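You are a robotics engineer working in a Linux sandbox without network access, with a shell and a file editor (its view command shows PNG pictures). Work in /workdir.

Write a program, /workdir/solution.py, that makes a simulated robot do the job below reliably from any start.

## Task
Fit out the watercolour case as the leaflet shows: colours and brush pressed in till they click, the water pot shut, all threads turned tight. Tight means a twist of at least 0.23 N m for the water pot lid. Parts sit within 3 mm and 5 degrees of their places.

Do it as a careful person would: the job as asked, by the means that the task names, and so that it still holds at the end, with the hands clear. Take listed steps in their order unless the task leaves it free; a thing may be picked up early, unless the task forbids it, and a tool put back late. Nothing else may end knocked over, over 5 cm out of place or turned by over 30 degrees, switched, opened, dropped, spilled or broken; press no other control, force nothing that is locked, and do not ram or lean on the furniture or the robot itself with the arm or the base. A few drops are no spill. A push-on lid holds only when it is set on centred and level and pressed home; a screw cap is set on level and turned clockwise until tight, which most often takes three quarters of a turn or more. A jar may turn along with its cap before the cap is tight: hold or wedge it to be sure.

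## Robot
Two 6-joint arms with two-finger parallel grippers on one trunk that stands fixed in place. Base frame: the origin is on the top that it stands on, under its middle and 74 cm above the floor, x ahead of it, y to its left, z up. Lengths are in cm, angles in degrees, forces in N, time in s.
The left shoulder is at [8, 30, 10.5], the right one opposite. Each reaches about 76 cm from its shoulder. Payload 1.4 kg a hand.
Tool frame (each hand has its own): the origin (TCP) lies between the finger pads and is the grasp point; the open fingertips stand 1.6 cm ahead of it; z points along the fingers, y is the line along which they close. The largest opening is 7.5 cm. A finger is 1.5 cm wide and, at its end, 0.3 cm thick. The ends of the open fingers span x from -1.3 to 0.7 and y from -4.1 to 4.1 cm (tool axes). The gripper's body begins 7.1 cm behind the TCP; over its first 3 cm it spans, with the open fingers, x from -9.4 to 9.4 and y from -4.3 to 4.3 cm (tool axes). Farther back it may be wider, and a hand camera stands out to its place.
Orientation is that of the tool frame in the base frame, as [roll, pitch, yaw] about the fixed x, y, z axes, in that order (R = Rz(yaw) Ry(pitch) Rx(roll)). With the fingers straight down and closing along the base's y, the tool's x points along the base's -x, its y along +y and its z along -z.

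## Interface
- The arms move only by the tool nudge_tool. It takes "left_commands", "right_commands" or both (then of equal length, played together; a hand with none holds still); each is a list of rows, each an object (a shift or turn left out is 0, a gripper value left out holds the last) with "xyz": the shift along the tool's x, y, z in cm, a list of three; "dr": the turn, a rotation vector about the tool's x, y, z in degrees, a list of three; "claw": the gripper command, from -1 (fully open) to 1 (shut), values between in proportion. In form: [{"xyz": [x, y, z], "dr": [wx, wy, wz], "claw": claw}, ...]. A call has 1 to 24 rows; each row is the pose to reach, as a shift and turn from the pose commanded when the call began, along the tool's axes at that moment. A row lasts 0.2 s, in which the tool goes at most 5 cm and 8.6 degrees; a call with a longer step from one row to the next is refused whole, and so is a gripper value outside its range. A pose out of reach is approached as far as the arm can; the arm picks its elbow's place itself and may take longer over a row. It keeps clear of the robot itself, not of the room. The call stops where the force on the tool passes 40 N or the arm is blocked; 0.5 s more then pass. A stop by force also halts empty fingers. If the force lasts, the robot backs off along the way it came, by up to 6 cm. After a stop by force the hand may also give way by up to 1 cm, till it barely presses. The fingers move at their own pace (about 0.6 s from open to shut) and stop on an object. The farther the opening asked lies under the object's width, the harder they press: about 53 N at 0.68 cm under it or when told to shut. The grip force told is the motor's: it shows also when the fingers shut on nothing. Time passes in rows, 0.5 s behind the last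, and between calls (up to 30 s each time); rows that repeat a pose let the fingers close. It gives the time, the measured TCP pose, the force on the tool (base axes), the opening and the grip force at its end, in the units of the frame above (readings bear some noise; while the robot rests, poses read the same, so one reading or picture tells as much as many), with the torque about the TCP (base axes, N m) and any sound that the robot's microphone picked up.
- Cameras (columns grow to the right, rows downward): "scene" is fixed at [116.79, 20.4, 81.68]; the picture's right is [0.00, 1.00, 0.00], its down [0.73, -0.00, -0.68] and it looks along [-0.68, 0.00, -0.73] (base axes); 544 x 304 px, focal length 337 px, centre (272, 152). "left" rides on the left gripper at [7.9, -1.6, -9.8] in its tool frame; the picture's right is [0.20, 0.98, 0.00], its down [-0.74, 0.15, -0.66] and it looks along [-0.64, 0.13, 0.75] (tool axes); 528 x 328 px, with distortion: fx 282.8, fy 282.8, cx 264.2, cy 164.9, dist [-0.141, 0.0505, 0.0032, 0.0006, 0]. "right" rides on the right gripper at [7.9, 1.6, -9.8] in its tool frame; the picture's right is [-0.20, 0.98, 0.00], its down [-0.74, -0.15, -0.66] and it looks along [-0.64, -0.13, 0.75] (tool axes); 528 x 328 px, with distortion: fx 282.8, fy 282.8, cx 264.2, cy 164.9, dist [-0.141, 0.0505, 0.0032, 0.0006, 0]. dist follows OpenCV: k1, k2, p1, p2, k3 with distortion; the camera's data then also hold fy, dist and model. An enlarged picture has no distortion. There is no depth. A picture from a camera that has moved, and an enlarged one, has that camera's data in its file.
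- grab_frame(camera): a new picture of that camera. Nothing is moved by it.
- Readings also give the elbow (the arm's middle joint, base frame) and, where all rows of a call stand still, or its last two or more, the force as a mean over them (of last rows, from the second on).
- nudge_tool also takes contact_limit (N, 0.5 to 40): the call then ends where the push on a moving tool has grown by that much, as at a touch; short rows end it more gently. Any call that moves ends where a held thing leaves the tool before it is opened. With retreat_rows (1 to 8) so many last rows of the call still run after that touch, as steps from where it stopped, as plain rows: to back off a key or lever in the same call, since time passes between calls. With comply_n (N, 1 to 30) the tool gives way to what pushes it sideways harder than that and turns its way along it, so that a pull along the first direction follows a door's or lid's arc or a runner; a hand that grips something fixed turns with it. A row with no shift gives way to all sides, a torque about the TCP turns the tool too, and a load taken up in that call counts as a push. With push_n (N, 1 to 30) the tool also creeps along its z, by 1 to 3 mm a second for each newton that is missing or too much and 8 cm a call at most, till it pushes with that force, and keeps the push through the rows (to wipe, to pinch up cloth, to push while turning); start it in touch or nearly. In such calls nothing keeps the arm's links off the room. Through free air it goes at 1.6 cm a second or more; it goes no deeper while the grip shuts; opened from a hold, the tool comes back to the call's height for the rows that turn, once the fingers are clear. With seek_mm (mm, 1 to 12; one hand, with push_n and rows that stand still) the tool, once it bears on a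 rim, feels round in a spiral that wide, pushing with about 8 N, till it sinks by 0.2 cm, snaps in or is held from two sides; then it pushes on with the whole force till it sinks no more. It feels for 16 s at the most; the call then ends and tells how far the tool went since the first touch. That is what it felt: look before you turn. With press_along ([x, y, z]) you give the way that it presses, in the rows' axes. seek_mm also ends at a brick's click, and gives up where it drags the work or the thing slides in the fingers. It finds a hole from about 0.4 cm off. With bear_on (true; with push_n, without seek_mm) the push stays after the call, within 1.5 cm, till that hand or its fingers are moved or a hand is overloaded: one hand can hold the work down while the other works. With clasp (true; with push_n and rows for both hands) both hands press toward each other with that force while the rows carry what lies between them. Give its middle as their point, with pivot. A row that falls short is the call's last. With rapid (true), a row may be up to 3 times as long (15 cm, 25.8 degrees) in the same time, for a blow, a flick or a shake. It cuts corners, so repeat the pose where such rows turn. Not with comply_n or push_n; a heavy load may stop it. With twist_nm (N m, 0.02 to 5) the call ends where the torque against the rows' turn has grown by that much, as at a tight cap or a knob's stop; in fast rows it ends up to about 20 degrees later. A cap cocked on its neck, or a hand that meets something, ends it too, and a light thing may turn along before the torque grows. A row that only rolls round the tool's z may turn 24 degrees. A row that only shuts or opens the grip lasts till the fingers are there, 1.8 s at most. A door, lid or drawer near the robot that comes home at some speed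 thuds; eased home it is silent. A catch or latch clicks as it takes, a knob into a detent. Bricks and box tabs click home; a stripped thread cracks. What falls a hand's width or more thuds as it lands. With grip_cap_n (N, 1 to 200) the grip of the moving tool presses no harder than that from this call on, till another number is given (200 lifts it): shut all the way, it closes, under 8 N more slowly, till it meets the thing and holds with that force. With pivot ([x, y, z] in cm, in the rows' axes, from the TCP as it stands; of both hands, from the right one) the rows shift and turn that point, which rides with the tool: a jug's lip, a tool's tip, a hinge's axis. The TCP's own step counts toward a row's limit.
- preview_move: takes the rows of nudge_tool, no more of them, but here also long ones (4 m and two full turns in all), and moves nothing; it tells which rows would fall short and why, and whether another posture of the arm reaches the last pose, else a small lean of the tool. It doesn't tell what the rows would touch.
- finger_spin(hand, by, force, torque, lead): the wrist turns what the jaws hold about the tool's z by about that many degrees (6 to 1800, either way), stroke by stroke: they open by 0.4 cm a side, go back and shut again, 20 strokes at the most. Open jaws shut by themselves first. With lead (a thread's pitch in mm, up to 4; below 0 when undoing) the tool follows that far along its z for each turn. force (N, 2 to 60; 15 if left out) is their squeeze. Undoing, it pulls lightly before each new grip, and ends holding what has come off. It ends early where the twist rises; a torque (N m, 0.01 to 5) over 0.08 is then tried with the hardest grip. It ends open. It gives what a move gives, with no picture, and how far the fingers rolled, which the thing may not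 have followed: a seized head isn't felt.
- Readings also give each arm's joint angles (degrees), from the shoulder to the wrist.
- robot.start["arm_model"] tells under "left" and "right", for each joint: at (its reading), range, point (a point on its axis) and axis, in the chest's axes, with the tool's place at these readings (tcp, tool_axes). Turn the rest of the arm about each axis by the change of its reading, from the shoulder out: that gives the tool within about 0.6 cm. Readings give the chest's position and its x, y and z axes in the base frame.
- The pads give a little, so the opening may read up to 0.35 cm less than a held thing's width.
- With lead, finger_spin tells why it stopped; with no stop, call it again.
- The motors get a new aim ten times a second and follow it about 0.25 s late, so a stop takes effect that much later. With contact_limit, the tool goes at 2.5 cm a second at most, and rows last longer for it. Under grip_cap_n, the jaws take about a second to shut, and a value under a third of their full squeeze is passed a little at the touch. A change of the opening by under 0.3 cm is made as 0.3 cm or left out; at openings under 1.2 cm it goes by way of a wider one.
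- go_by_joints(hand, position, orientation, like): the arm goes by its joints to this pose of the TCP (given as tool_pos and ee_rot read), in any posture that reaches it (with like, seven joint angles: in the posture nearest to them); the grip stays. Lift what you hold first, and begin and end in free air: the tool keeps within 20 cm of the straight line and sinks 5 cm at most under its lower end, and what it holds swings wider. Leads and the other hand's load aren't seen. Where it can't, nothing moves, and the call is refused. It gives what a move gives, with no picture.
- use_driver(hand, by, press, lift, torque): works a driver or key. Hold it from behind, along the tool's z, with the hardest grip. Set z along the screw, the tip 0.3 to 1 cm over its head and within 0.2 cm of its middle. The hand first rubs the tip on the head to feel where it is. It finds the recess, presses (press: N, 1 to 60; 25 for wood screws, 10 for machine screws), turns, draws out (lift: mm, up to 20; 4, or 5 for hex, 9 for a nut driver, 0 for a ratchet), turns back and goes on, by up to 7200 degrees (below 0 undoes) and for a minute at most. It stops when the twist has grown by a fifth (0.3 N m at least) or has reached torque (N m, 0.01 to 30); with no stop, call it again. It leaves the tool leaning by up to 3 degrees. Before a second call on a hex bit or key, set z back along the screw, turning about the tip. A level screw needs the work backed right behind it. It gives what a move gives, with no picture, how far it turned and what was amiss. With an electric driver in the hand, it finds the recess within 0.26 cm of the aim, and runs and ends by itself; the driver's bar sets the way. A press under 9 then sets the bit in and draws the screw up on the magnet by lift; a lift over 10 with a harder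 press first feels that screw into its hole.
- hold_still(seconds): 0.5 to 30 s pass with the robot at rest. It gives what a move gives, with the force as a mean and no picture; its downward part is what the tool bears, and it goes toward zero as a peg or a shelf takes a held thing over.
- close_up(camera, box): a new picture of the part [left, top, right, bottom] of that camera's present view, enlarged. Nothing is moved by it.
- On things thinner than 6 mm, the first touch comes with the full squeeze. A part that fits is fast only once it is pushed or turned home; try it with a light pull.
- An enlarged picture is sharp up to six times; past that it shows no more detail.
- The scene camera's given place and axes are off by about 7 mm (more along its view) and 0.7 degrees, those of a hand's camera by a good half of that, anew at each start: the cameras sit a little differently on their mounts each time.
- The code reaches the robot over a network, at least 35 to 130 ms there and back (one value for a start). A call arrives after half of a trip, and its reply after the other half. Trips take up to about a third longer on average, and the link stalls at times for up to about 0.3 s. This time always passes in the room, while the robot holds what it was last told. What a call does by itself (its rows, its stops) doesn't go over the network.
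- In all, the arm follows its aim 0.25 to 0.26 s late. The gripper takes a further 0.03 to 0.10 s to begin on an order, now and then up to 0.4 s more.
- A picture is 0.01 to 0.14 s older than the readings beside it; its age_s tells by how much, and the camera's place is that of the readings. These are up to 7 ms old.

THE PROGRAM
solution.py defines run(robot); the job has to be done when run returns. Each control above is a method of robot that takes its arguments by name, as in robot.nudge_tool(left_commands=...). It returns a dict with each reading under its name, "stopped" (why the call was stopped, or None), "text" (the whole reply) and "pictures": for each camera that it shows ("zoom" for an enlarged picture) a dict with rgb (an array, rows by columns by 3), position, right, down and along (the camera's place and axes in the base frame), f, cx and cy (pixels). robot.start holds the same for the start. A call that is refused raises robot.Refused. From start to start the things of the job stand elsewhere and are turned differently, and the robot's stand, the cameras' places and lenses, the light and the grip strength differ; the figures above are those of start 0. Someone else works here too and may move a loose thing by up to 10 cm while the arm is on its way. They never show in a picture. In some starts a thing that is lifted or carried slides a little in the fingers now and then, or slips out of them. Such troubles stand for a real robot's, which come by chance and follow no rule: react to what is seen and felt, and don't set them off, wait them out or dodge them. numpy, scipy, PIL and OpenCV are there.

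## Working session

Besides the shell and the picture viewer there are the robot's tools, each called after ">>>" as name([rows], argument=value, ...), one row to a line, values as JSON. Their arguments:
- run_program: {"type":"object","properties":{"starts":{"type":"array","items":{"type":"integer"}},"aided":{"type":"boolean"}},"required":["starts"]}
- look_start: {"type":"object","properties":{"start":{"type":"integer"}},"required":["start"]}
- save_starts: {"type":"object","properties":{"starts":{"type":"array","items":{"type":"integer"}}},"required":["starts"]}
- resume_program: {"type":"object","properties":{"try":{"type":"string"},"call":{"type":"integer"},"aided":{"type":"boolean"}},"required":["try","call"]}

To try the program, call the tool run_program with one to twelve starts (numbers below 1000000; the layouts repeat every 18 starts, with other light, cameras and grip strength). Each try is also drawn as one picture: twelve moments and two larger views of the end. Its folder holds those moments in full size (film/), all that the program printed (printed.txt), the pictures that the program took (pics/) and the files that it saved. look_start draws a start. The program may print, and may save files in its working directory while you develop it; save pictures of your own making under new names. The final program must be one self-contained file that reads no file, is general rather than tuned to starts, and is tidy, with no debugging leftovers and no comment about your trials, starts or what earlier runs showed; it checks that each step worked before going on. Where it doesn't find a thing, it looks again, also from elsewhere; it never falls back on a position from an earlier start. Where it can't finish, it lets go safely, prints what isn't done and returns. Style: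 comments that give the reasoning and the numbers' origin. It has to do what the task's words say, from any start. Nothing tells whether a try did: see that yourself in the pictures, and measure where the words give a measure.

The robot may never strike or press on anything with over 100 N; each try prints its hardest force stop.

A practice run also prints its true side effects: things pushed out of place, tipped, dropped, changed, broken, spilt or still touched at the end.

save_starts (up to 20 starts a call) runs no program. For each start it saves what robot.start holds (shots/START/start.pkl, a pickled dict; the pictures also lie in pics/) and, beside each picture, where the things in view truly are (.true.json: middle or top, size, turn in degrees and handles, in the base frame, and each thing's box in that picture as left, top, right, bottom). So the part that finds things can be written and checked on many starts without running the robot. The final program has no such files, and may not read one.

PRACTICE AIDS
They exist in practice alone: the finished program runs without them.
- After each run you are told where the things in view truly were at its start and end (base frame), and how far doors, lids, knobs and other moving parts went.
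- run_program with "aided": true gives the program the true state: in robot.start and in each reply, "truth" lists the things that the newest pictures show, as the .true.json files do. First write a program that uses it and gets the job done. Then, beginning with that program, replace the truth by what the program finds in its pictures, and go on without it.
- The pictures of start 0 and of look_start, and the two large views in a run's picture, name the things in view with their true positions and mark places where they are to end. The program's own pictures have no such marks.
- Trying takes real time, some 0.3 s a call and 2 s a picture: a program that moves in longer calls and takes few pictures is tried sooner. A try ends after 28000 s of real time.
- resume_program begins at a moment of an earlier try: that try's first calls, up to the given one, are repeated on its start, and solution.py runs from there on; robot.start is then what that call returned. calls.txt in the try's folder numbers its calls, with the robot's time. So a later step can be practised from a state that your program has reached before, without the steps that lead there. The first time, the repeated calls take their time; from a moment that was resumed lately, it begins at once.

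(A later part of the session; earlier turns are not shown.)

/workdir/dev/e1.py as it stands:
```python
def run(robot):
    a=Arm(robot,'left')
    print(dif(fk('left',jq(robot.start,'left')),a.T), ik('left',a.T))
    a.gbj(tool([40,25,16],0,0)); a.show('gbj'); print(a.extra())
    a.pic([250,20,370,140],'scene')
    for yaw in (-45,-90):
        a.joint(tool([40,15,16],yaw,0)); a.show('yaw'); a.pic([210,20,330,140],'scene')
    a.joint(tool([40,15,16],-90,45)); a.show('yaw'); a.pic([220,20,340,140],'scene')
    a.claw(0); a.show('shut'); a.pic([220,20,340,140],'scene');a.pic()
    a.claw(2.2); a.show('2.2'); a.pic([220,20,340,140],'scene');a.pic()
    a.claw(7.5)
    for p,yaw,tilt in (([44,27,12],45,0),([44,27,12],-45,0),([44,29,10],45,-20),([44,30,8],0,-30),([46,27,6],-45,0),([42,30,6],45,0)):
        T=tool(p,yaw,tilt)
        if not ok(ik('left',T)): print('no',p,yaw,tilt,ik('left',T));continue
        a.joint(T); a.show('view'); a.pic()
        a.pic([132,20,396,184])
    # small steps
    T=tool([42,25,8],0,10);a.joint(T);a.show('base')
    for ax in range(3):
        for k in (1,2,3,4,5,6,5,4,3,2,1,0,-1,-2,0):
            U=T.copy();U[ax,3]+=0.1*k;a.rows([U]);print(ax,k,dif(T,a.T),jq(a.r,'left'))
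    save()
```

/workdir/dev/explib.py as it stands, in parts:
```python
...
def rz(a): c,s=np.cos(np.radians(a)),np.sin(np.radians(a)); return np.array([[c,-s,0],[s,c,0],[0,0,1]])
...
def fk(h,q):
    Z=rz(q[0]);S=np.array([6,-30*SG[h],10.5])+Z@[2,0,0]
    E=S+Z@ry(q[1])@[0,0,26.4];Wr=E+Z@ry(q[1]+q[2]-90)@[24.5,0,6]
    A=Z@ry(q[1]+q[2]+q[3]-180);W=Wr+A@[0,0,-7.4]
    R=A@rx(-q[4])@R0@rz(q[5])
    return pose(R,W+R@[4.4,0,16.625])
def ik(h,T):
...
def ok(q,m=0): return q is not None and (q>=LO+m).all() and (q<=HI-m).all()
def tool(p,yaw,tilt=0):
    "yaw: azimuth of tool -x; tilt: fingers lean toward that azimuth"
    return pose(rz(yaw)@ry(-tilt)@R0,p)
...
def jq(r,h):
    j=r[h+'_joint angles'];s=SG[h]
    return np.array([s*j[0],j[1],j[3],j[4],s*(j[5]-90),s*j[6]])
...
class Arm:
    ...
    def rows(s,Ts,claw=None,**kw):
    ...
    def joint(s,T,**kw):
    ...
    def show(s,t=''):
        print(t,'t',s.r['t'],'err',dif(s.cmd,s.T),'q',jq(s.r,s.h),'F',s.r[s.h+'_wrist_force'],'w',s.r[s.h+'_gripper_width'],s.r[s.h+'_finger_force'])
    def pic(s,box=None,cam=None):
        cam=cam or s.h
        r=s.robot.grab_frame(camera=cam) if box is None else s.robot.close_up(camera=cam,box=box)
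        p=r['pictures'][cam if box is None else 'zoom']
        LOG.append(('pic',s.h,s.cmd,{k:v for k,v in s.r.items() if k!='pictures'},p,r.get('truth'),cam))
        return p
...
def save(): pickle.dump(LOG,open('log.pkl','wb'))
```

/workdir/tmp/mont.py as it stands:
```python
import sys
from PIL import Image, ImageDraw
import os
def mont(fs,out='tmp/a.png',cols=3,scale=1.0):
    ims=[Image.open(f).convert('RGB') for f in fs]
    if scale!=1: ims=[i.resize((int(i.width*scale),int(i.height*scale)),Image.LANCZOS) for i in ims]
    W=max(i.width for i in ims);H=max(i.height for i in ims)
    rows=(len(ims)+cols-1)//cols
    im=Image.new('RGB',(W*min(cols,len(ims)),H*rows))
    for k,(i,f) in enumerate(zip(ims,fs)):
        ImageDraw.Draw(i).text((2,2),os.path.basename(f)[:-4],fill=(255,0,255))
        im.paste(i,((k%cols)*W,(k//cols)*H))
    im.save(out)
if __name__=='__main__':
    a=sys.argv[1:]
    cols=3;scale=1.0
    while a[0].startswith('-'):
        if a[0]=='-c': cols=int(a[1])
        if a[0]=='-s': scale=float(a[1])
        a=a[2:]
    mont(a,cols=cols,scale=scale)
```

View /workdir/tmp/a.png

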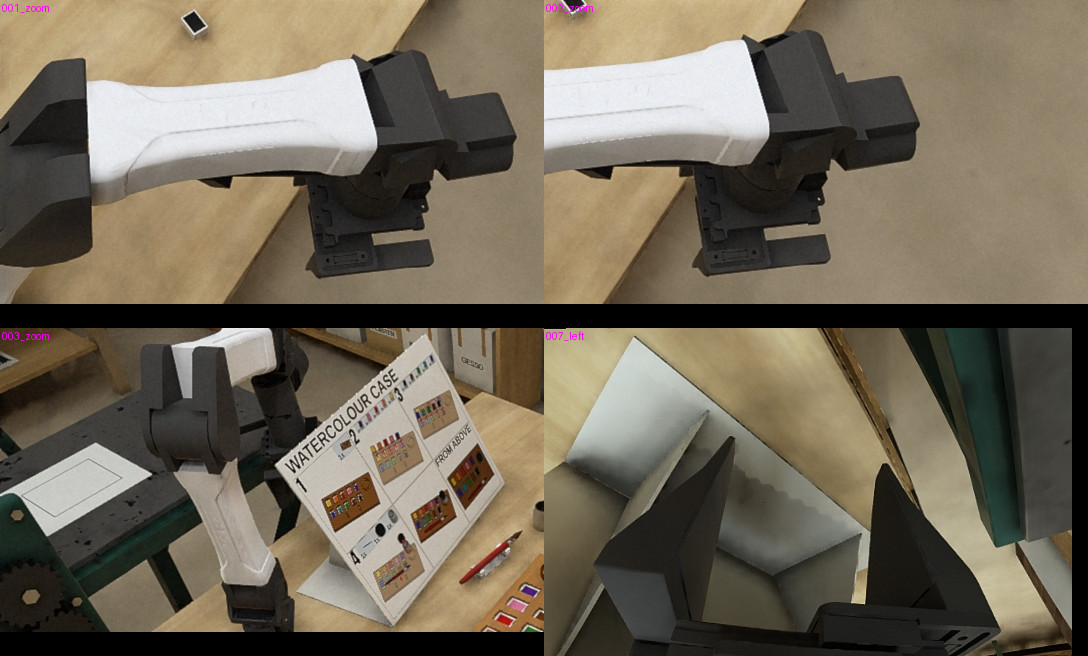

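```bash
cd /workdir; python3 -c "
from dev.explib import *
print(ik('left',tool([40,25,16],0,0)))
for z in (2,6,10,14,20,30):
  for tilt in (-45,-30,-15,0,15,30,45,60):
    out=[]
    for yaw in (0,45,90,110):
        rs=[r for r in range(4,80) if ok(ik('left',tool([6+r,30,z],yaw,tilt)),2)]
        out.append((min(rs),max(rs)) if rs else None)
    print(z,tilt,out)
"
```

```text
[-7.42 27.67 61.99 90.34 -0.   -7.42]
2 -45 [(4, 19), (4, 25), (4, 46), (4, 56)]
2 -30 [(4, 28), (4, 33), (4, 49), (4, 55)]
2 -15 [(4, 37), (4, 41), (4, 50), (4, 54)]
2 0 [(4, 46), (4, 47), (4, 50), (4, 52)]
2 15 [(4, 53), (4, 52), (4, 50), (5, 48)]
2 30 [(6, 59), (6, 57), (11, 49), None]
2 45 [(13, 66), (10, 61), (26, 47), None]
2 60 [(27, 71), (14, 66), None, None]
6 -45 [(4, 13), (4, 18), (4, 44), (4, 56)]
6 -30 [(4, 23), (4, 28), (4, 46), (4, 54)]
6 -15 [(4, 34), (4, 37), (4, 47), (4, 52)]
6 0 [(4, 44), (4, 45), (4, 48), (5, 49)]
6 15 [(4, 51), (4, 50), (6, 47), (8, 45)]
6 30 [(5, 58), (7, 55), (11, 46), None]
6 45 [(11, 65), (10, 60), (26, 44), None]
6 60 [(18, 70), (14, 65), None, None]
10 -45 [None, None, (11, 39), (10, 54)]
10 -30 [None, (10, 18), (9, 43), (10, 52)]
10 -15 [(6, 27), (6, 32), (8, 44), (10, 49)]
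10 0 [(5, 40), (6, 41), (8, 44), (10, 46)]
10 15 [(5, 49), (6, 48), (10, 44), (13, 40)]
10 30 [(5, 56), (9, 53), (14, 42), None]
10 45 [(9, 63), (12, 58), (26, 37), None]
10 60 [(16, 69), (15, 64), None, None]
14 -45 [None, None, None, (17, 52)]
14 -30 [None, None, (19, 36), (16, 49)]
14 -15 [None, None, (15, 38), (15, 45)]
14 0 [(10, 34), (11, 36), (14, 39), (16, 40)]
14 15 [(7, 46), (9, 45), (16, 38), (23, 30)]
14 30 [(6, 54), (11, 51), (22, 34), None]
14 45 [(9, 61), (14, 56), None, None]
14 60 [(13, 68), (17, 62), None, None]
20 -45 [None, None, None, (28, 45)]
20 -30 [None, None, None, (28, 39)]
20 -15 [None, None, None, None]
20 0 [None, None, None, None]
20 15 [(15, 39), (20, 35), None, None]
20 30 [(9, 50), (16, 46), None, None]
20 45 [(9, 58), (17, 53), None, None]
20 60 [(13, 65), (19, 59), None, None]
30 -45 [None, None, None, None]
30 -30 [None, None, None, None]
30 -15 [None, None, None, None]
30 0 [None, None, None, None]
30 15 [None, None, None, None]
30 30 [(29, 30), None, None, None]
30 45 [(13, 48), (28, 39), None, None]
30 60 [(13, 58), (24, 50), None, None]
```

```bash
cd /workdir; sed -i 's/a.gbj(tool(\[40,25,16\],0,0))/a.gbj(tool([38,20,13],0,0))/; s/tool(\[40,15,16\],yaw,0)/tool([38,10,12],yaw,0)/; s/tool(\[40,15,16\],-90,45)/tool([38,10,12],-90,30)/' dev/e1.py; sed -i 's/\[250,20,370,140\]/[210,20,330,160]/; s/\[210,20,330,140\]/[180,20,320,160]/; s/\[220,20,340,140\]/[200,20,340,160]/g' dev/e1.py; cat dev/explib.py dev/e1.py > solution.py; python3 -c "
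from dev.explib import *
for a in (([38,20,13],0,0),([38,10,12],-45,0),([38,10,12],-90,0),([38,10,12],-90,30),([44,27,12],45,0),([44,27,12],-45,0),([44,29,10],45,-20),([44,30,8],0,-30),([46,27,6],-45,0),([42,30,6],45,0)): print(a,ik('left',tool(*a)))
"
```

```text
([38, 20, 13], 0, 0) [-15.36  23.76  74.63  81.61  -0.   -15.36]
([38, 10, 12], -45, 0) [-33.35  34.92  60.    85.08  -0.    11.65]
([38, 10, 12], -90, 0) [-37.33  29.89  67.87  82.24  -0.    52.67]
([38, 10, 12], -90, 30) [-25.84  14.31  90.14  61.42  26.74  60.78]
([44, 27, 12], 45, 0) [  0.16  32.26  64.21  83.53  -0.   -44.84]
([44, 27, 12], -45, 0) [-8.46 33.54 62.2  84.26 -0.   36.54]
([44, 29, 10], 45, -20) [  7.53  50.94  43.48 101.69  12.01 -35.76]
([44, 30, 8], 0, -30) None
([46, 27, 6], -45, 0) [-8.07 38.26 68.24 73.5  -0.   36.93]
([42, 30, 6], 45, 0) [  4.55  27.78  84.72  67.5   -0.   -40.45]
```

>>> run_program(starts=[0], aided=true)

```text
start 0: the program ran to its end; ended at 59 s after 73 calls; force stops 0; side effects: none; picture: runs/005_start0/film.png
truly, at the start (base frame, cm): watercolour case middle [46.6, 30.1, 1.5], turned 45.0 degrees; water pot middle [57.9, 46.5, 2.2], turned 51.0 degrees; watercolour block middle [51.6, 10.6, 0.8], turned 32.0 degrees; watercolour block middle [34.1, 2.2, 0.8], turned 56.0 degrees; watercolour block middle [24.4, 10.3, 0.8], turned 75.0 degrees; watercolour block middle [68.8, 44.0, 0.8], turned 57.0 degrees; watercolour block middle [18.4, 20.9, 0.8], turned 61.0 degrees; watercolour block middle [81.0, 39.8, 0.8], turned 73.0 degrees; watercolour block middle [35.4, 13.5, 0.8], turned 72.0 degrees; watercolour block middle [27.0, 16.9, 0.8], turned 21.0 degrees; watercolour block middle [64.9, 30.8, 0.8], turned 37.0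 degrees; watercolour block middle [29.0, -5.3, 0.8], turned 57.0 degrees; water pot lid middle [59.9, 59.4, 0.7], turned -116.0 degrees; travel brush middle [45.1, 46.8, 1.8], turned 47.0 degrees; brush rest middle [44.6, 46.3, 0.9], turned 47.0 degrees; watercolour leaflet middle [29.2, 56.3, 13.3], turned 39.0 degrees
truly, at the end (base frame, cm): watercolour case middle [46.6, 30.1, 1.5], turned 45.0 degrees; water pot middle [57.9, 46.5, 2.2], turned 51.0 degrees; watercolour block middle [51.6, 10.6, 0.8], turned 32.0 degrees; watercolour block middle [34.1, 2.2, 0.8], turned 56.0 degrees; watercolour block middle [24.4, 10.3, 0.8], turned 75.0 degrees; watercolour block middle [68.8, 44.0, 0.8], turned 57.0 degrees; watercolour block middle [18.4, 20.9, 0.8], turned 61.0 degrees; watercolour block middle [81.0, 39.8, 0.8], turned 73.0 degrees; watercolour block middle [35.4, 13.5, 0.8], turned 72.0 degrees; watercolour block middle [27.0, 16.9, 0.8], turned 21.0 degrees; watercolour block middle [64.9, 30.8, 0.8], turned 37.0 degrees; watercolour block middle [29.0, -5.3, 0.8], turned 57.0 degrees; water pot lid middle [59.9, 59.4, 0.7], turned -116.0 degrees; travel brush middle [45.1, 46.8, 1.8], turned 47.0 degrees; brush rest middle [44.6, 46.3, 0.9], turned 47.0 degrees; watercolour leaflet middle [29.2, 56.3, 13.3], turned 39.0 degrees
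 -0.81  2.09  0.88] [-7.2 22.6 88.4 61.1 -0.3 -8.2]
0 -1 [-0.21 -0.07 -0.72 -0.81  2.09  0.88] [-7.2 22.6 88.4 61.1 -0.3 -8.2]
0 -2 [-0.33 -0.06 -0.7  -0.81  2.09  0.88] [-7.2 22.3 88.9 60.9 -0.3 -8.2]
0 0 [-0.33 -0.06 -0.71 -0.81  2.09  0.88] [-7.2 22.3 88.9 60.9 -0.3 -8.1]
1 1 [-0.33 -0.05 -0.71 -0.81  2.09  0.88] [-7.2 22.3 88.9 60.9 -0.3 -8.1]
1 2 [-0.32 -0.01 -0.71 -0.81  2.09  0.78] [-7.2 22.3 88.9 60.9 -0.3 -8. ]
1 3 [-0.31  0.01 -0.72 -0.81  2.09  0.78] [-7.1 22.3 88.9 60.9 -0.3 -7.9]
1 4 [-0.32  0.09 -0.7  -0.8   2.09  0.68] [-7.  22.3 88.9 60.9 -0.3 -7.8]
1 5 [-0.31  0.14 -0.7  -0.8   2.1   0.58] [-7.  22.3 88.9 60.9 -0.3 -7.6]
1 6 [-0.32  0.16 -0.72 -0.8   2.1   0.58] [-6.9 22.2 88.9 60.9 -0.3 -7.5]
1 5 [-0.32  0.16 -0.71 -0.8   2.1   0.58] [-6.9 22.2 88.9 60.9 -0.3 -7.5]
1 4 [-0.33  0.14 -0.71 -0.8   2.1   0.48] [-7.  22.2 88.9 60.9 -0.3 -7.5]
1 3 [-0.32  0.06 -0.71 -0.7   2.1   0.39] [-7.1 22.2 88.9 60.9 -0.3 -7.6]
1 2 [-0.33  0.03 -0.71 -0.7   2.1   0.39] [-7.2 22.2 88.9 60.9 -0.3 -7.6]
1 1 [-0.33 -0.02 -0.71 -0.7   2.1   0.29] [-7.2 22.2 88.9 60.9 -0.3 -7.6]
1 0 [-0.34 -0.04 -0.71 -0.7   2.1   0.29] [-7.3 22.2 89.  60.9 -0.3 -7.6]
1 -1 [-0.34 -0.05 -0.71 -0.7   2.    0.29] [-7.3 22.2 89.  60.9 -0.3 -7.6]
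1 -2 [-0.34 -0.06 -0.71 -0.7   2.    0.29] [-7.3 22.2 89.  60.9 -0.3 -7.6]
1 0 [-0.34 -0.05 -0.7  -0.7   2.    0.29] [-7.3 22.2 89.  60.9 -0.3 -7.6]
2 1 [-0.34 -0.05 -0.7  -0.7   2.    0.29] [-7.3 22.2 89.  60.9 -0.3 -7.6]
2 2 [-0.34 -0.05 -0.69 -0.7   2.    0.29] [-7.3 22.1 89.  60.9 -0.3 -7.6]
2 3 [-0.34 -0.05 -0.68 -0.7   2.    0.29] [-7.3 22.1 89.  60.9 -0.3 -7.6]
2 4 [-0.33 -0.06 -0.67 -0.7   2.    0.29] [-7.3 22.1 88.9 60.9 -0.3 -7.6]
2 5 [-0.34 -0.05 -0.65 -0.7   2.    0.29] [-7.3 22.1 88.9 60.9 -0.3 -7.6]
2 6 [-0.34 -0.05 -0.64 -0.7   1.9   0.29] [-7.3 22.1 88.9 60.9 -0.3 -7.6]
2 5 [-0.33 -0.06 -0.63 -0.7   1.9   0.29] [-7.3 22.1 88.9 60.9 -0.3 -7.6]
2 4 [-0.32 -0.06 -0.62 -0.7   1.9   0.29] [-7.3 22.1 88.9 60.9 -0.3 -7.6]
2 3 [-0.31 -0.06 -0.62 -0.7   1.9   0.19] [-7.3 22.1 88.9 60.9 -0.4 -7.6]
2 2 [-0.31 -0.07 -0.62 -0.7   1.9   0.19] [-7.3 22.1 88.9 60.9 -0.4 -7.6]
2 1 [-0.31 -0.07 -0.61 -0.7   1.9   0.19] [-7.3 22.1 88.9 60.9 -0.4 -7.6]
2 0 [-0.31 -0.07 -0.61 -0.7   1.8   0.19] [-7.3 22.1 88.9 60.9 -0.4 -7.6]
2 -1 [-0.31 -0.09 -0.62 -0.7   1.8   0.19] [-7.4 22.1 88.9 60.8 -0.4 -7.6]
2 -2 [-0.25 -0.09 -0.62 -0.7   1.7   0.19] [-7.3 22.1 88.9 60.7 -0.4 -7.6]
2 0 [-0.23 -0.09 -0.61 -0.79  1.6   0.17] [-7.4 22.  88.9 60.6 -0.4 -7.6]
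```

```bash
cd /workdir; d=$(ls -d runs/* | tail -1); python3 tmp/mont.py -c 3 $(ls $d/pics/*.png | tail -n +4 | head -9)
```

```text
(no output)
```

View /workdir/tmp/a.png

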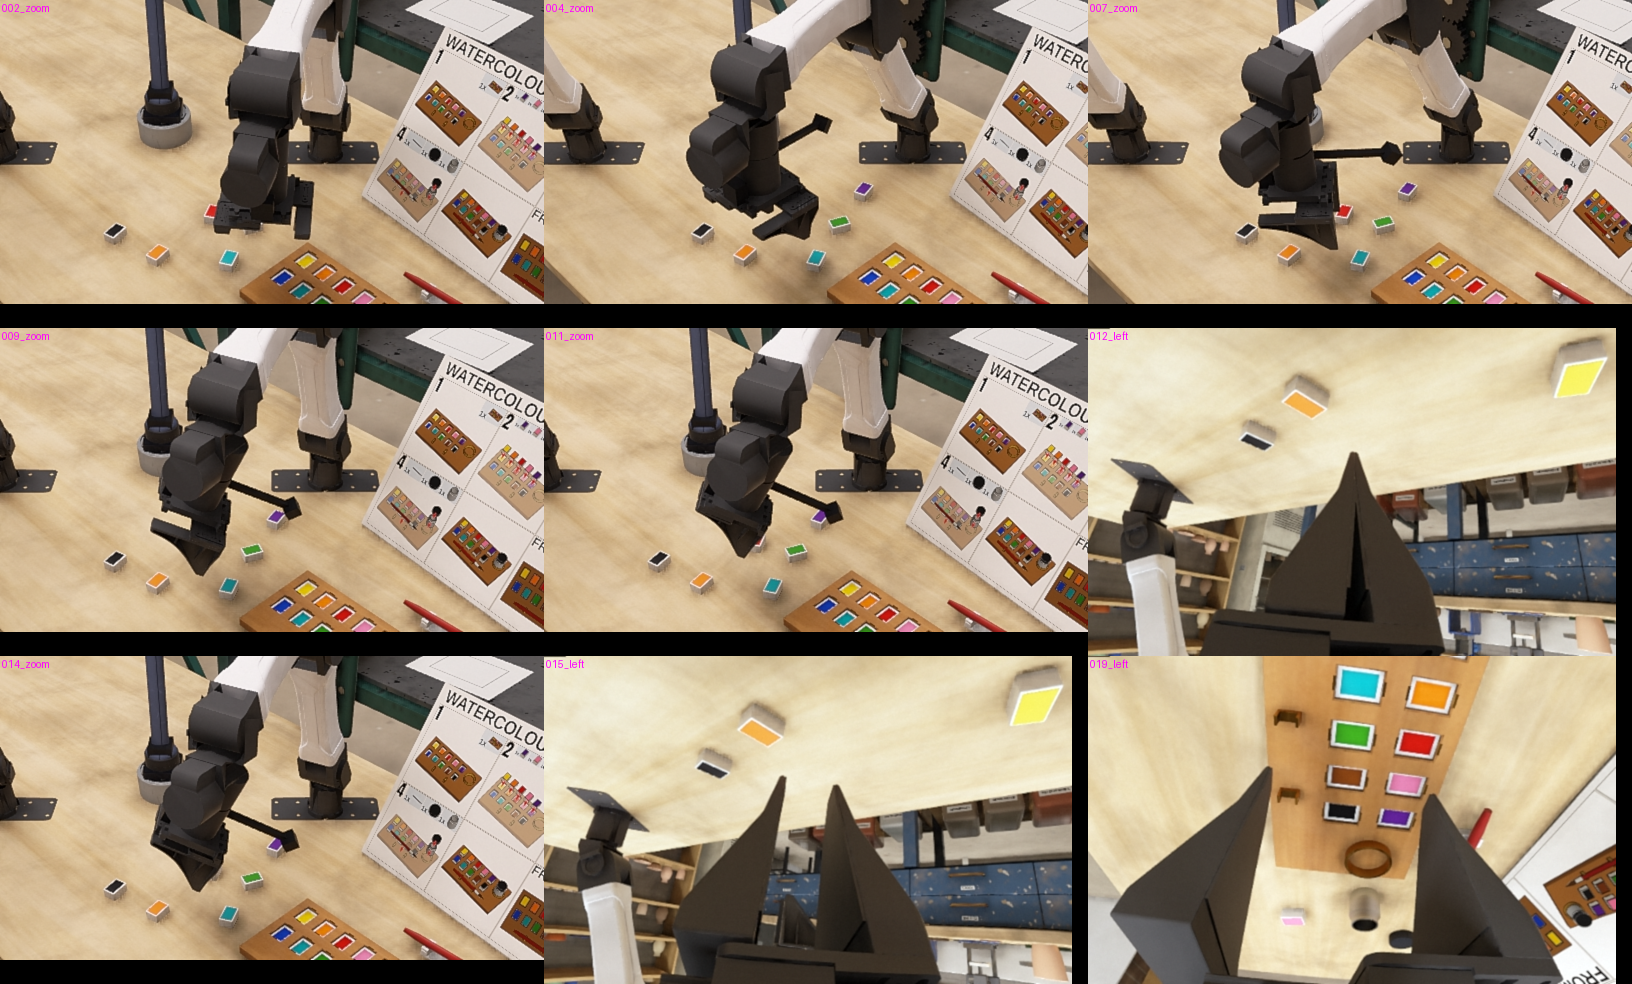

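```bash
cd /workdir; d=runs/005_start0; head -32 $d/printed.txt; python3 tmp/mont.py -c 3 $(ls $d/pics/*.png | tail -n +13)
```

```text
[-0.01 -0.03 -0.    0.01 -0.03 -0.1 ] [-0.66 24.75 76.38 78.55  1.19 -1.16]
gbj t 0.9 err [ 0.09 -0.26 -0.97 -0.88  0.82 -2.59] q [-15.6  24.7  75.7  80.2   1.  -12.9] F [-0.7, -0.5, -3.3] w 7.49 0.0
[]
yaw t 3.1 err [-0.1  -0.13  0.26 -1.55 -0.59  1.79] q [-33.   33.5  61.4  83.7   0.9  10.2] F [-7.2, 4.6, -3.7] w 7.49 0.2
yaw t 5.1 err [-0.31  0.13 -0.93  0.75  2.32  2.62] q [-36.9  31.8  67.3  83.3   0.9  50.5] F [6.0, -4.3, 2.5] w 7.49 0.0
yaw t 6.7 err [-0.34  0.44 -0.77  3.36  2.09  1.21] q [-26.5  16.   89.   63.6  24.3  59.3] F [4.6, -2.5, 1.4] w 7.49 0.1
shut t 8.2 err [-0.2  -0.03 -0.76  1.58  1.59  0.32] q [-26.3  15.8  89.6  62.3  25.8  60. ] F [4.5, -2.5, 1.0] w 0.0 38.8
2.2 t 9.3 err [-0.2  -0.02 -0.76  1.58  1.59  0.32] q [-26.3  15.8  89.6  62.3  25.8  60.1] F [4.0, -2.5, 0.5] w 2.2 0.0
view t 15.0 err [-0.04 -0.53  0.4  -1.1  -1.6  -2.51] q [ -0.3  30.8  65.5  82.1   1.1 -42.9] F [-6.8, -1.2, -2.6] w 7.49 0.1
view t 18.3 err [-0.1   0.01  0.33 -1.04 -1.09  2.7 ] q [-7.9 32.3 63.2 83.3  0.9 34.4] F [-6.3, 1.8, -2.6] w 7.49 0.0
no [44, 29, 10] 45 -20 [  7.53  50.94  43.48 101.69  12.01 -35.76]
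no [44, 30, 8] 0 -30 None
view t 19.4 err [-0.57 -0.11  1.03 -0.78  0.49  1.1 ] q [-7.9 37.2 67.6 75.6  0.8 36. ] F [-0.1, 0.5, 1.6] w 7.49 0.0
view t 22.6 err [-0.38 -0.38 -0.7  -1.01  2.22 -2.72] q [  4.2  29.7  83.9  68.7   0.8 -38.1] F [6.4, -0.3, 0.2] w 7.49 0.0
base t 24.7 err [-0.23 -0.16 -0.65 -1.14  2.48  2.33] q [-7.1 22.8 88.1 61.6 -0.1 -9.5] F [6.7, -0.5, 2.2] w 7.49 0.1
0 1 [-0.21 -0.04 -0.73 -0.92  2.29  1.16] [-7.1 22.7 88.3 61.2 -0.3 -8.3]
0 2 [-0.19 -0.05 -0.74 -0.91  2.19  1.06] [-7.2 22.7 88.3 61.2 -0.3 -8.3]
0 3 [-0.19 -0.04 -0.74 -0.91  2.19  1.06] [-7.2 22.7 88.3 61.1 -0.3 -8.2]
0 4 [-0.18 -0.04 -0.74 -0.91  2.19  0.96] [-7.2 22.7 88.3 61.1 -0.3 -8.2]
0 5 [-0.18 -0.04 -0.74 -0.91  2.19  0.96] [-7.2 22.7 88.3 61.1 -0.3 -8.2]
0 6 [-0.17 -0.04 -0.74 -0.91  2.19  0.96] [-7.2 22.7 88.3 61.1 -0.3 -8.2]
0 5 [-0.17 -0.05 -0.73 -0.91  2.19  0.96] [-7.2 22.7 88.3 61.1 -0.3 -8.2]
0 4 [-0.16 -0.05 -0.72 -0.91  2.19  0.96] [-7.2 22.7 88.3 61.1 -0.3 -8.2]
0 3 [-0.16 -0.06 -0.71 -0.91  2.09  0.86] [-7.2 22.7 88.3 61.1 -0.3 -8.2]
0 2 [-0.17 -0.06 -0.7  -0.91  2.09  0.86] [-7.2 22.6 88.3 61.1 -0.3 -8.2]
0 1 [-0.17 -0.07 -0.69 -0.91  2.09  0.86] [-7.2 22.6 88.3 61.1 -0.3 -8.2]
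0 0 [-0.2  -0.07 -0.72 -0.81  2.09  0.88] [-7.2 22.6 88.4 61.1 -0.3 -8.2]
0 -1 [-0.21 -0.07 -0.72 -0.81  2.09  0.88] [-7.2 22.6 88.4 61.1 -0.3 -8.2]
0 -2 [-0.33 -0.06 -0.7  -0.81  2.09  0.88] [-7.2 22.3 88.9 60.9 -0.3 -8.2]
0 0 [-0.33 -0.06 -0.71 -0.81  2.09  0.88] [-7.2 22.3 88.9 60.9 -0.3 -8.1]
1 1 [-0.33 -0.05 -0.71 -0.81  2.09  0.88] [-7.2 22.3 88.9 60.9 -0.3 -8.1]
1 2 [-0.32 -0.01 -0.71 -0.81  2.09  0.78] [-7.2 22.3 88.9 60.9 -0.3 -8. ]
```

View /workdir/tmp/a.png

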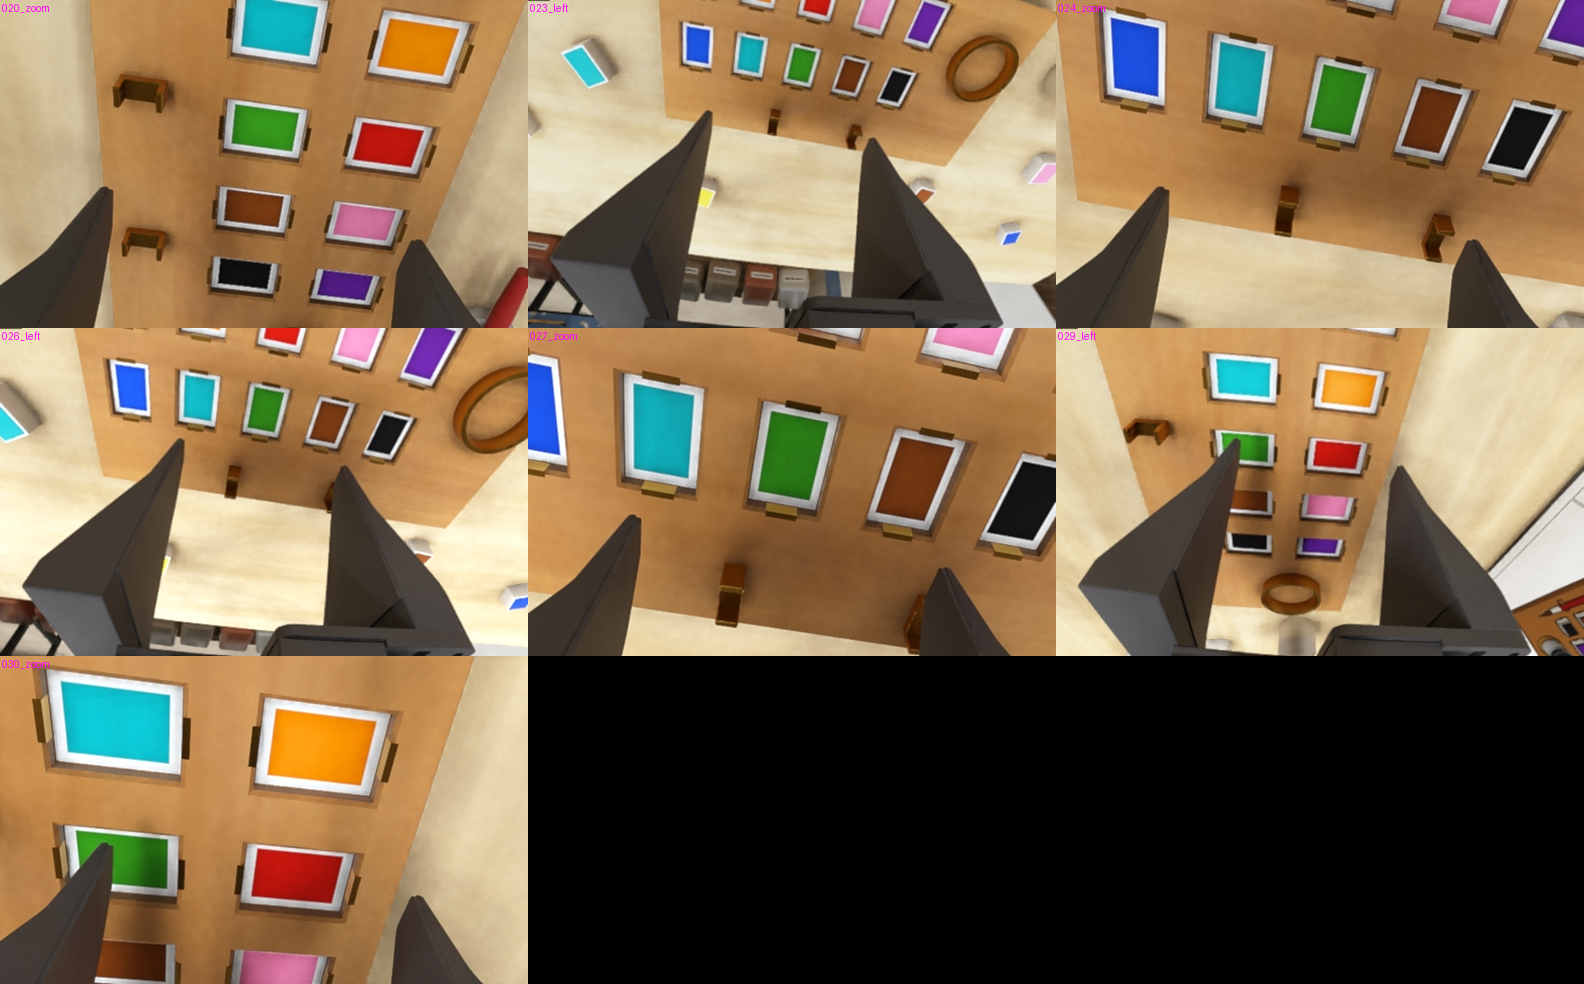

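```bash
cd /workdir; cat > dev/e2.py <<'E'
def run(robot):
    a=Arm(robot,'left')
    tr={t['name']:t for t in robot.start['truth']}
    c=tr['watercolour case']; C=np.array(c['centre']); cy=c['yaw']
    sc=robot.start['pictures']['scene']
    def zoom(p,half):
        d=np.array(p)-sc['position'];z=d@sc['along'];u=sc['cx']+sc['f']*(d@sc['right'])/z;v=sc['cy']+sc['f']*(d@sc['down'])/z
        h=half*sc['f']/z
        a.pic([int(max(0,u-h*1.79)),int(max(0,v-h)),int(min(544,u+h*1.79)),int(min(304,v+h))],'scene')
    a.joint(tool([25,12,14],-30,10))
    zoom(C,11);zoom(tr['water pot']['centre'],6);zoom(tr['travel brush']['centre'],6);zoom(tr['watercolour leaflet']['centre'],24)
    a.joint(tool([38,25,14],0,10))
    def cp(x,y,z): return np.r_[(C+rz(cy)@[x,y,0])[:2],z]
    for p,yaw,tilt in ((cp(-6,0,12),cy,0),(cp(0,0,10),cy,15),(cp(4,-4,6),cy,25),(cp(-3,-4,6),cy,15),(cp(0,-3,12),cy-90,0),(cp(6,-2,7),cy-70,10),(cp(-8,-3,7),cy-90,0),(cp(-3,4,12),cy+70,0)):
        T=tool(p,yaw,tilt)
        if not ok(ik('left',T)): print('no',p,yaw,tilt,ik('left',T));continue
        a.joint(T,); a.rows([T]*3);a.show('view'); a.pic()
        a.pic([132,0,396,164])
    q0=ik('left',tool(cp(-4,0,9),cy-30,8));a.joint(fk('left',q0))
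    for j in range(6):
        out=[]
        for k in (-5,-3,-1,0,1,2,3,4,5,4,3,2,1,0,-1,-2,-3,0):
            q=q0.copy();q[j]+=k*(0.6 if j<3 else 1);a.joint(fk('left',q));out.append((round(q[j]-q0[j],1),round(jq(a.r,'left')[j]-q0[j],1)))
            if k in (-5,5) or (k==0 and len(out)<16): a.pic()
        print(j,' '.join(f'{x}:{y}' for x,y in out))
    save()
E
cat dev/explib.py dev/e2.py > solution.py
```

```text
(no output)
```

>>> run_program(starts=[0,5], aided=true)

```text
start 0: the program ran to its end; ended at 115 s after 167 calls; force stops 0; side effects: none; picture: runs/006_start0/film.png
truly, at the start (base frame, cm): watercolour case middle [46.6, 30.1, 1.5], turned 45.0 degrees; water pot middle [57.9, 46.5, 2.2], turned 51.0 degrees; watercolour block middle [51.6, 10.6, 0.8], turned 32.0 degrees; watercolour block middle [34.1, 2.2, 0.8], turned 56.0 degrees; watercolour block middle [24.4, 10.3, 0.8], turned 75.0 degrees; watercolour block middle [68.8, 44.0, 0.8], turned 57.0 degrees; watercolour block middle [18.4, 20.9, 0.8], turned 61.0 degrees; watercolour block middle [81.0, 39.8, 0.8], turned 73.0 degrees; watercolour block middle [35.4, 13.5, 0.8], turned 72.0 degrees; watercolour block middle [27.0, 16.9, 0.8], turned 21.0 degrees; watercolour block middle [64.9, 30.8, 0.8], turned 37.0 degrees; watercolour block middle [29.0, -5.3, 0.8], turned 57.0 degrees; water pot lid middle [59.9, 59.4, 0.7], turned -116.0 degrees; travel brush middle [45.1, 46.8, 1.8], turned 47.0 degrees; brush rest middle [44.6, 46.3, 0.9], turned 47.0 degrees; watercolour leaflet middle [29.2, 56.3, 13.3], turned 39.0 degrees
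truly, at the end (base frame, cm): watercolour case middle [46.6, 30.1, 1.5], turned 45.0 degrees; water pot middle [57.9, 46.5, 2.2], turned 51.0 degrees; watercolour block middle [51.6, 10.6, 0.8], turned 32.0 degrees; watercolour block middle [34.1, 2.2, 0.8], turned 56.0 degrees; watercolour block middle [24.4, 10.3, 0.8], turned 75.0 degrees; watercolour block middle [68.8, 44.0, 0.8], turned 57.0 degrees; watercolour block middle [18.4, 20.9, 0.8], turned 61.0 degrees; watercolour block middle [81.0, 39.8, 0.8], turned 73.0 degrees; watercolour block middle [35.4, 13.5, 0.8], turned 72.0 degrees; watercolour block middle [27.0, 16.9, 0.8], turned 21.0 degrees; watercolour block middle [64.9, 30.8, 0.8], turned 37.0 degrees; watercolour block middle [29.0, -5.3, 0.8], turned 57.0 degrees; water pot lid middle [59.9, 59.4, 0.7], turned -116.0 degrees; travel brush middle [45.1, 46.8, 1.8], turned 47.0 degrees; brush rest middle [44.6, 46.3, 0.9], turned 47.0 degrees; watercolour leaflet middle [29.2, 56.3, 13.3], turned 39.0 degrees
view t 7.1 err [-0.13  0.07  0.2   0.91 -1.21 -1.  ] q [ -1.9  26.6  72.1  80.2  -0.9 -45.8] F [-7.5, 0.4, -3.7] w 7.49 0.0
view t 9.5 err [-0.14 -0.65  0.46 -1.11  0.01  0.6 ] q [ -0.3  26.7  75.2  67.6  -9.6 -45.1] F [3.1, -0.5, 1.3] w 7.49 0.0
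view t 11.8 err [-0.43 -0.05  0.76 -0.94 -0.09  0.27] q [ -2.4  32.8  75.3  54.4 -17.3 -45.2] F [-1.6, -0.2, 1.1] w 7.49 0.1
view t 14.0 err [ 0.64  0.33 -0.99  1.04  0.18 -0.46] q [ -6.6  32.2  79.1  59.4 -12.7 -50.1] F [6.2, -0.2, -0.1] w 7.49 0.0
no [48.72 27.98 12.  ] -45.0 0 [-6.39 51.03 32.01 96.95 -0.   38.61]
view t 17.9 err [ 0.13 -0.09  0.82  0.87 -1.39  0.75] q [ 2.4 46.1 49.8 73.7  3.6 26.4] F [-9.8, -0.9, -2.3] w 7.49 0.0
view t 20.6 err [-0.31 -0.18 -0.9  -0.45  2.54  1.03] q [-14.8  35.2  73.3  73.8   1.2  29.2] F [6.9, -2.5, 0.9] w 7.49 0.1
view t 27.1 err [ 0.81 -0.36 -0.47 -0.77 -0.24 -1.3 ] q [   7.7   17.    87.3   75.6    0.8 -106. ] F [6.3, 0.4, 1.4] w 7.49 0.1
0 -3.0:-2.7 -1.8:-2.3 -0.6:-1.0 0.0:-0.4 0.6:0.1 1.2:0.7 1.8:1.3 2.4:2.0 3.0:2.5 2.4:2.4 1.8:2.2 1.2:1.7 0.6:1.2 0.0:0.6 -0.6:-0.1 -1.2:-0.7 -1.8:-1.3 0.0:-0.6
1 -3.0:-1.1 -1.8:-1.1 -0.6:-1.0 0.0:-1.0 0.6:-1.0 1.2:-0.5 1.8:0.3 2.4:0.9 3.0:1.5 2.4:1.5 1.8:1.4 1.2:1.4 0.6:1.4 0.0:1.3 -0.6:1.3 -1.2:0.9 -1.8:0.3 0.0:0.3
2 -3.0:-1.7 -1.8:-1.7 -0.6:-1.6 0.0:-1.0 0.6:-0.4 1.2:0.1 1.8:1.0 2.4:1.5 3.0:1.9 2.4:1.9 1.8:1.9 1.2:1.9 0.6:1.2 0.0:1.0 -0.6:0.5 -1.2:-0.2 -1.8:-0.5 0.0:-0.7
3 -5.0:-3.3 -3.0:-3.3 -1.0:-2.4 0.0:-1.3 1.0:-0.1 2.0:0.6 3.0:1.6 4.0:2.8 5.0:3.7 4.0:4.1 3.0:4.0 2.0:3.7 1.0:2.6 0.0:1.6 -1.0:0.7 -2.0:-0.7 -3.0:-1.3 0.0:-1.1
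4 -5.0:-3.1 -3.0:-3.5 -1.0:-2.4 0.0:-1.0 1.0:-0.3 2.0:1.0 3.0:1.7 4.0:3.0 5.0:3.8 4.0:4.0 3.0:3.8 2.0:3.4 1.0:2.3 0.0:1.4 -1.0:0.3 -2.0:-0.7 -3.0:-1.7 0.0:-1.3
5 -5.0:-3.1 -3.0:-3.6 -1.0:-2.2 0.0:-0.9 1.0:0.1 2.0:0.9 3.0:2.2 4.0:3.0 5.0:4.3 4.0:4.4 3.0:4.3 2.0:3.3 1.0:2.2 0.0:1.1 -1.0:0.4 -2.0:-0.7 -3.0:-1.8 0.0:-0.9

start 5: the program ran to its end; ended at 114 s after 167 calls; force stops 0; side effects: none; picture: runs/006_start5/film.png
truly, at the start (base frame, cm): watercolour case middle [48.5, 29.7, 1.5], turned 40.0 degrees; water pot middle [58.8, 47.7, 2.2], turned 28.0 degrees; watercolour block middle [51.0, 12.9, 0.8], turned 36.0 degrees; watercolour block middle [18.1, 7.3, 0.8], turned 45.0 degrees; watercolour block middle [20.7, 11.7, 0.8], turned 61.0 degrees; watercolour block middle [71.9, 38.3, 0.8], turned 57.0 degrees; watercolour block middle [25.3, 15.3, 0.8], turned 31.0 degrees; watercolour block middle [74.6, 44.7, 0.8], turned 67.0 degrees; watercolour block middle [46.8, 7.1, 0.8], turned 46.0 degrees; watercolour block middle [37.6, 11.0, 0.8], turned 32.0 degrees; watercolour block middle [62.9, 21.7, 0.8], turned 51.0 degrees; watercolour block middle [40.8, 3.4, 0.8], turned 66.0 degrees; water pot lid middle [65.6, 40.7, 0.7], turned -142.0 degrees; travel brush middle [40.4, 38.6, 1.8], turned 37.0 degrees; brush rest middle [39.8, 38.2, 0.9], turned 37.0 degrees; watercolour leaflet middle [30.6, 54.8, 13.3], turned 35.0 degrees
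truly, at the end (base frame, cm): watercolour case middle [48.5, 29.7, 1.5], turned 40.0 degrees; water pot middle [58.8, 47.7, 2.2], turned 28.0 degrees; watercolour block middle [51.0, 12.9, 0.8], turned 36.0 degrees; watercolour block middle [18.1, 7.3, 0.8], turned 45.0 degrees; watercolour block middle [20.7, 11.7, 0.8], turned 61.0 degrees; watercolour block middle [71.9, 38.3, 0.8], turned 57.0 degrees; watercolour block middle [25.3, 15.3, 0.8], turned 31.0 degrees; watercolour block middle [74.6, 44.7, 0.8], turned 67.0 degrees; watercolour block middle [46.8, 7.1, 0.8], turned 46.0 degrees; watercolour block middle [37.6, 11.0, 0.8], turned 32.0 degrees; watercolour block middle [62.9, 21.7, 0.8], turned 51.0 degrees; watercolour block middle [40.8, 3.4, 0.8], turned 66.0 degrees; water pot lid middle [65.6, 40.7, 0.7], turned -142.0 degrees; travel brush middle [40.4, 38.6, 1.8], turned 37.0 degrees; brush rest middle [39.8, 38.2, 0.9], turned 37.0 degrees; watercolour leaflet middle [30.6, 54.8, 13.3], turned 35.0 degrees
view t 6.9 err [-0.08  0.16  0.34  1.02 -1.23 -0.9 ] q [ -2.1  31.4  64.5  82.9  -1.1 -41.3] F [-7.7, 0.4, -3.7] w 7.5 0.1
view t 9.3 err [-0.07 -0.59  0.81 -1.28 -0.43  0.37] q [ -0.7  31.   67.9  69.2  -8.6 -40.4] F [2.0, -0.8, 2.6] w 7.5 0.0
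view t 11.5 err [-0.34 -0.23  0.94 -0.87  0.05 -0.59] q [ -3.4  37.2  68.1  55.9 -15.9 -40.3] F [0.0, -0.5, 1.4] w 7.5 0.0
view t 13.7 err [ 0.76  0.25 -1.18  0.99  0.17 -0.16] q [ -7.   36.   73.7  60.3 -11.8 -45.7] F [7.7, -1.1, 0.9] w 7.5 0.0
no [50.43 27.4  12.  ] -50.0 0 None
view t 17.6 err [ 0.18  0.08  0.49  0.68 -0.39  0.74] q [ 1.4 58.6 27.5 84.9  4.4 30.4] F [4.0, -0.4, 2.3] w 7.5 0.1
view t 20.3 err [-0.16 -0.39  0.22 -1.33 -0.6   0.8 ] q [-15.1  34.6  71.2  73.2   1.1  34.1] F [-7.2, 2.5, -1.3] w 7.5 0.0
view t 26.5 err [ 0.69 -0.23 -0.62 -0.63 -0.33 -1.2 ] q [   7.7   22.    81.    76.8    0.7 -101.1] F [5.6, 0.8, 1.3] w 7.5 0.1
0 -3.0:-2.8 -1.8:-2.1 -0.6:-0.9 0.0:-0.3 0.6:0.3 1.2:0.8 1.8:1.5 2.4:2.0 3.0:2.6 2.4:2.5 1.8:2.3 1.2:1.7 0.6:1.1 0.0:0.6 -0.6:-0.0 -1.2:-0.6 -1.8:-1.4 0.0:-0.2
1 -3.0:-1.0 -1.8:-1.0 -0.6:-1.0 0.0:-0.9 0.6:-0.9 1.2:-0.0 1.8:0.4 2.4:1.1 3.0:1.7 2.4:1.7 1.8:1.7 1.2:1.6 0.6:1.6 0.0:1.6 -0.6:1.5 -1.2:1.1 -1.8:0.5 0.0:0.6
2 -3.0:-2.0 -1.8:-1.9 -0.6:-1.8 0.0:-1.3 0.6:-0.3 1.2:0.6 1.8:0.7 2.4:1.7 3.0:2.2 2.4:2.3 1.8:2.2 1.2:2.1 0.6:1.2 0.0:0.9 -0.6:0.5 -1.2:0.2 -1.8:-0.9 0.0:-0.7
3 -5.0:-3.2 -3.0:-3.8 -1.0:-2.8 0.0:-1.7 1.0:-0.4 2.0:0.6 3.0:1.4 4.0:2.6 5.0:3.6 4.0:3.8 3.0:3.7 2.0:3.3 1.0:2.4 0.0:1.2 -1.0:0.7 -2.0:-0.7 -3.0:-1.5 0.0:-1.6
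4 -5.0:-3.2 -3.0:-3.6 -1.0:-2.3 0.0:-1.3 1.0:-0.1 2.0:0.7 3.0:1.7 4.0:3.1 5.0:3.8 4.0:4.0 3.0:3.8 2.0:3.1 1.0:2.1 0.0:1.1 -1.0:0.1 -2.0:-0.8 -3.0:-2.0 0.0:-1.2
5 -5.0:-3.7 -3.0:-4.2 -1.0:-2.0 0.0:-1.1 1.0:-0.1 2.0:1.1 3.0:1.8 4.0:3.0 5.0:3.7 4.0:4.0 3.0:3.7 2.0:2.9 1.0:1.9 0.0:0.9 -1.0:0.1 -2.0:-1.0 -3.0:-2.0 0.0:-1.0
```

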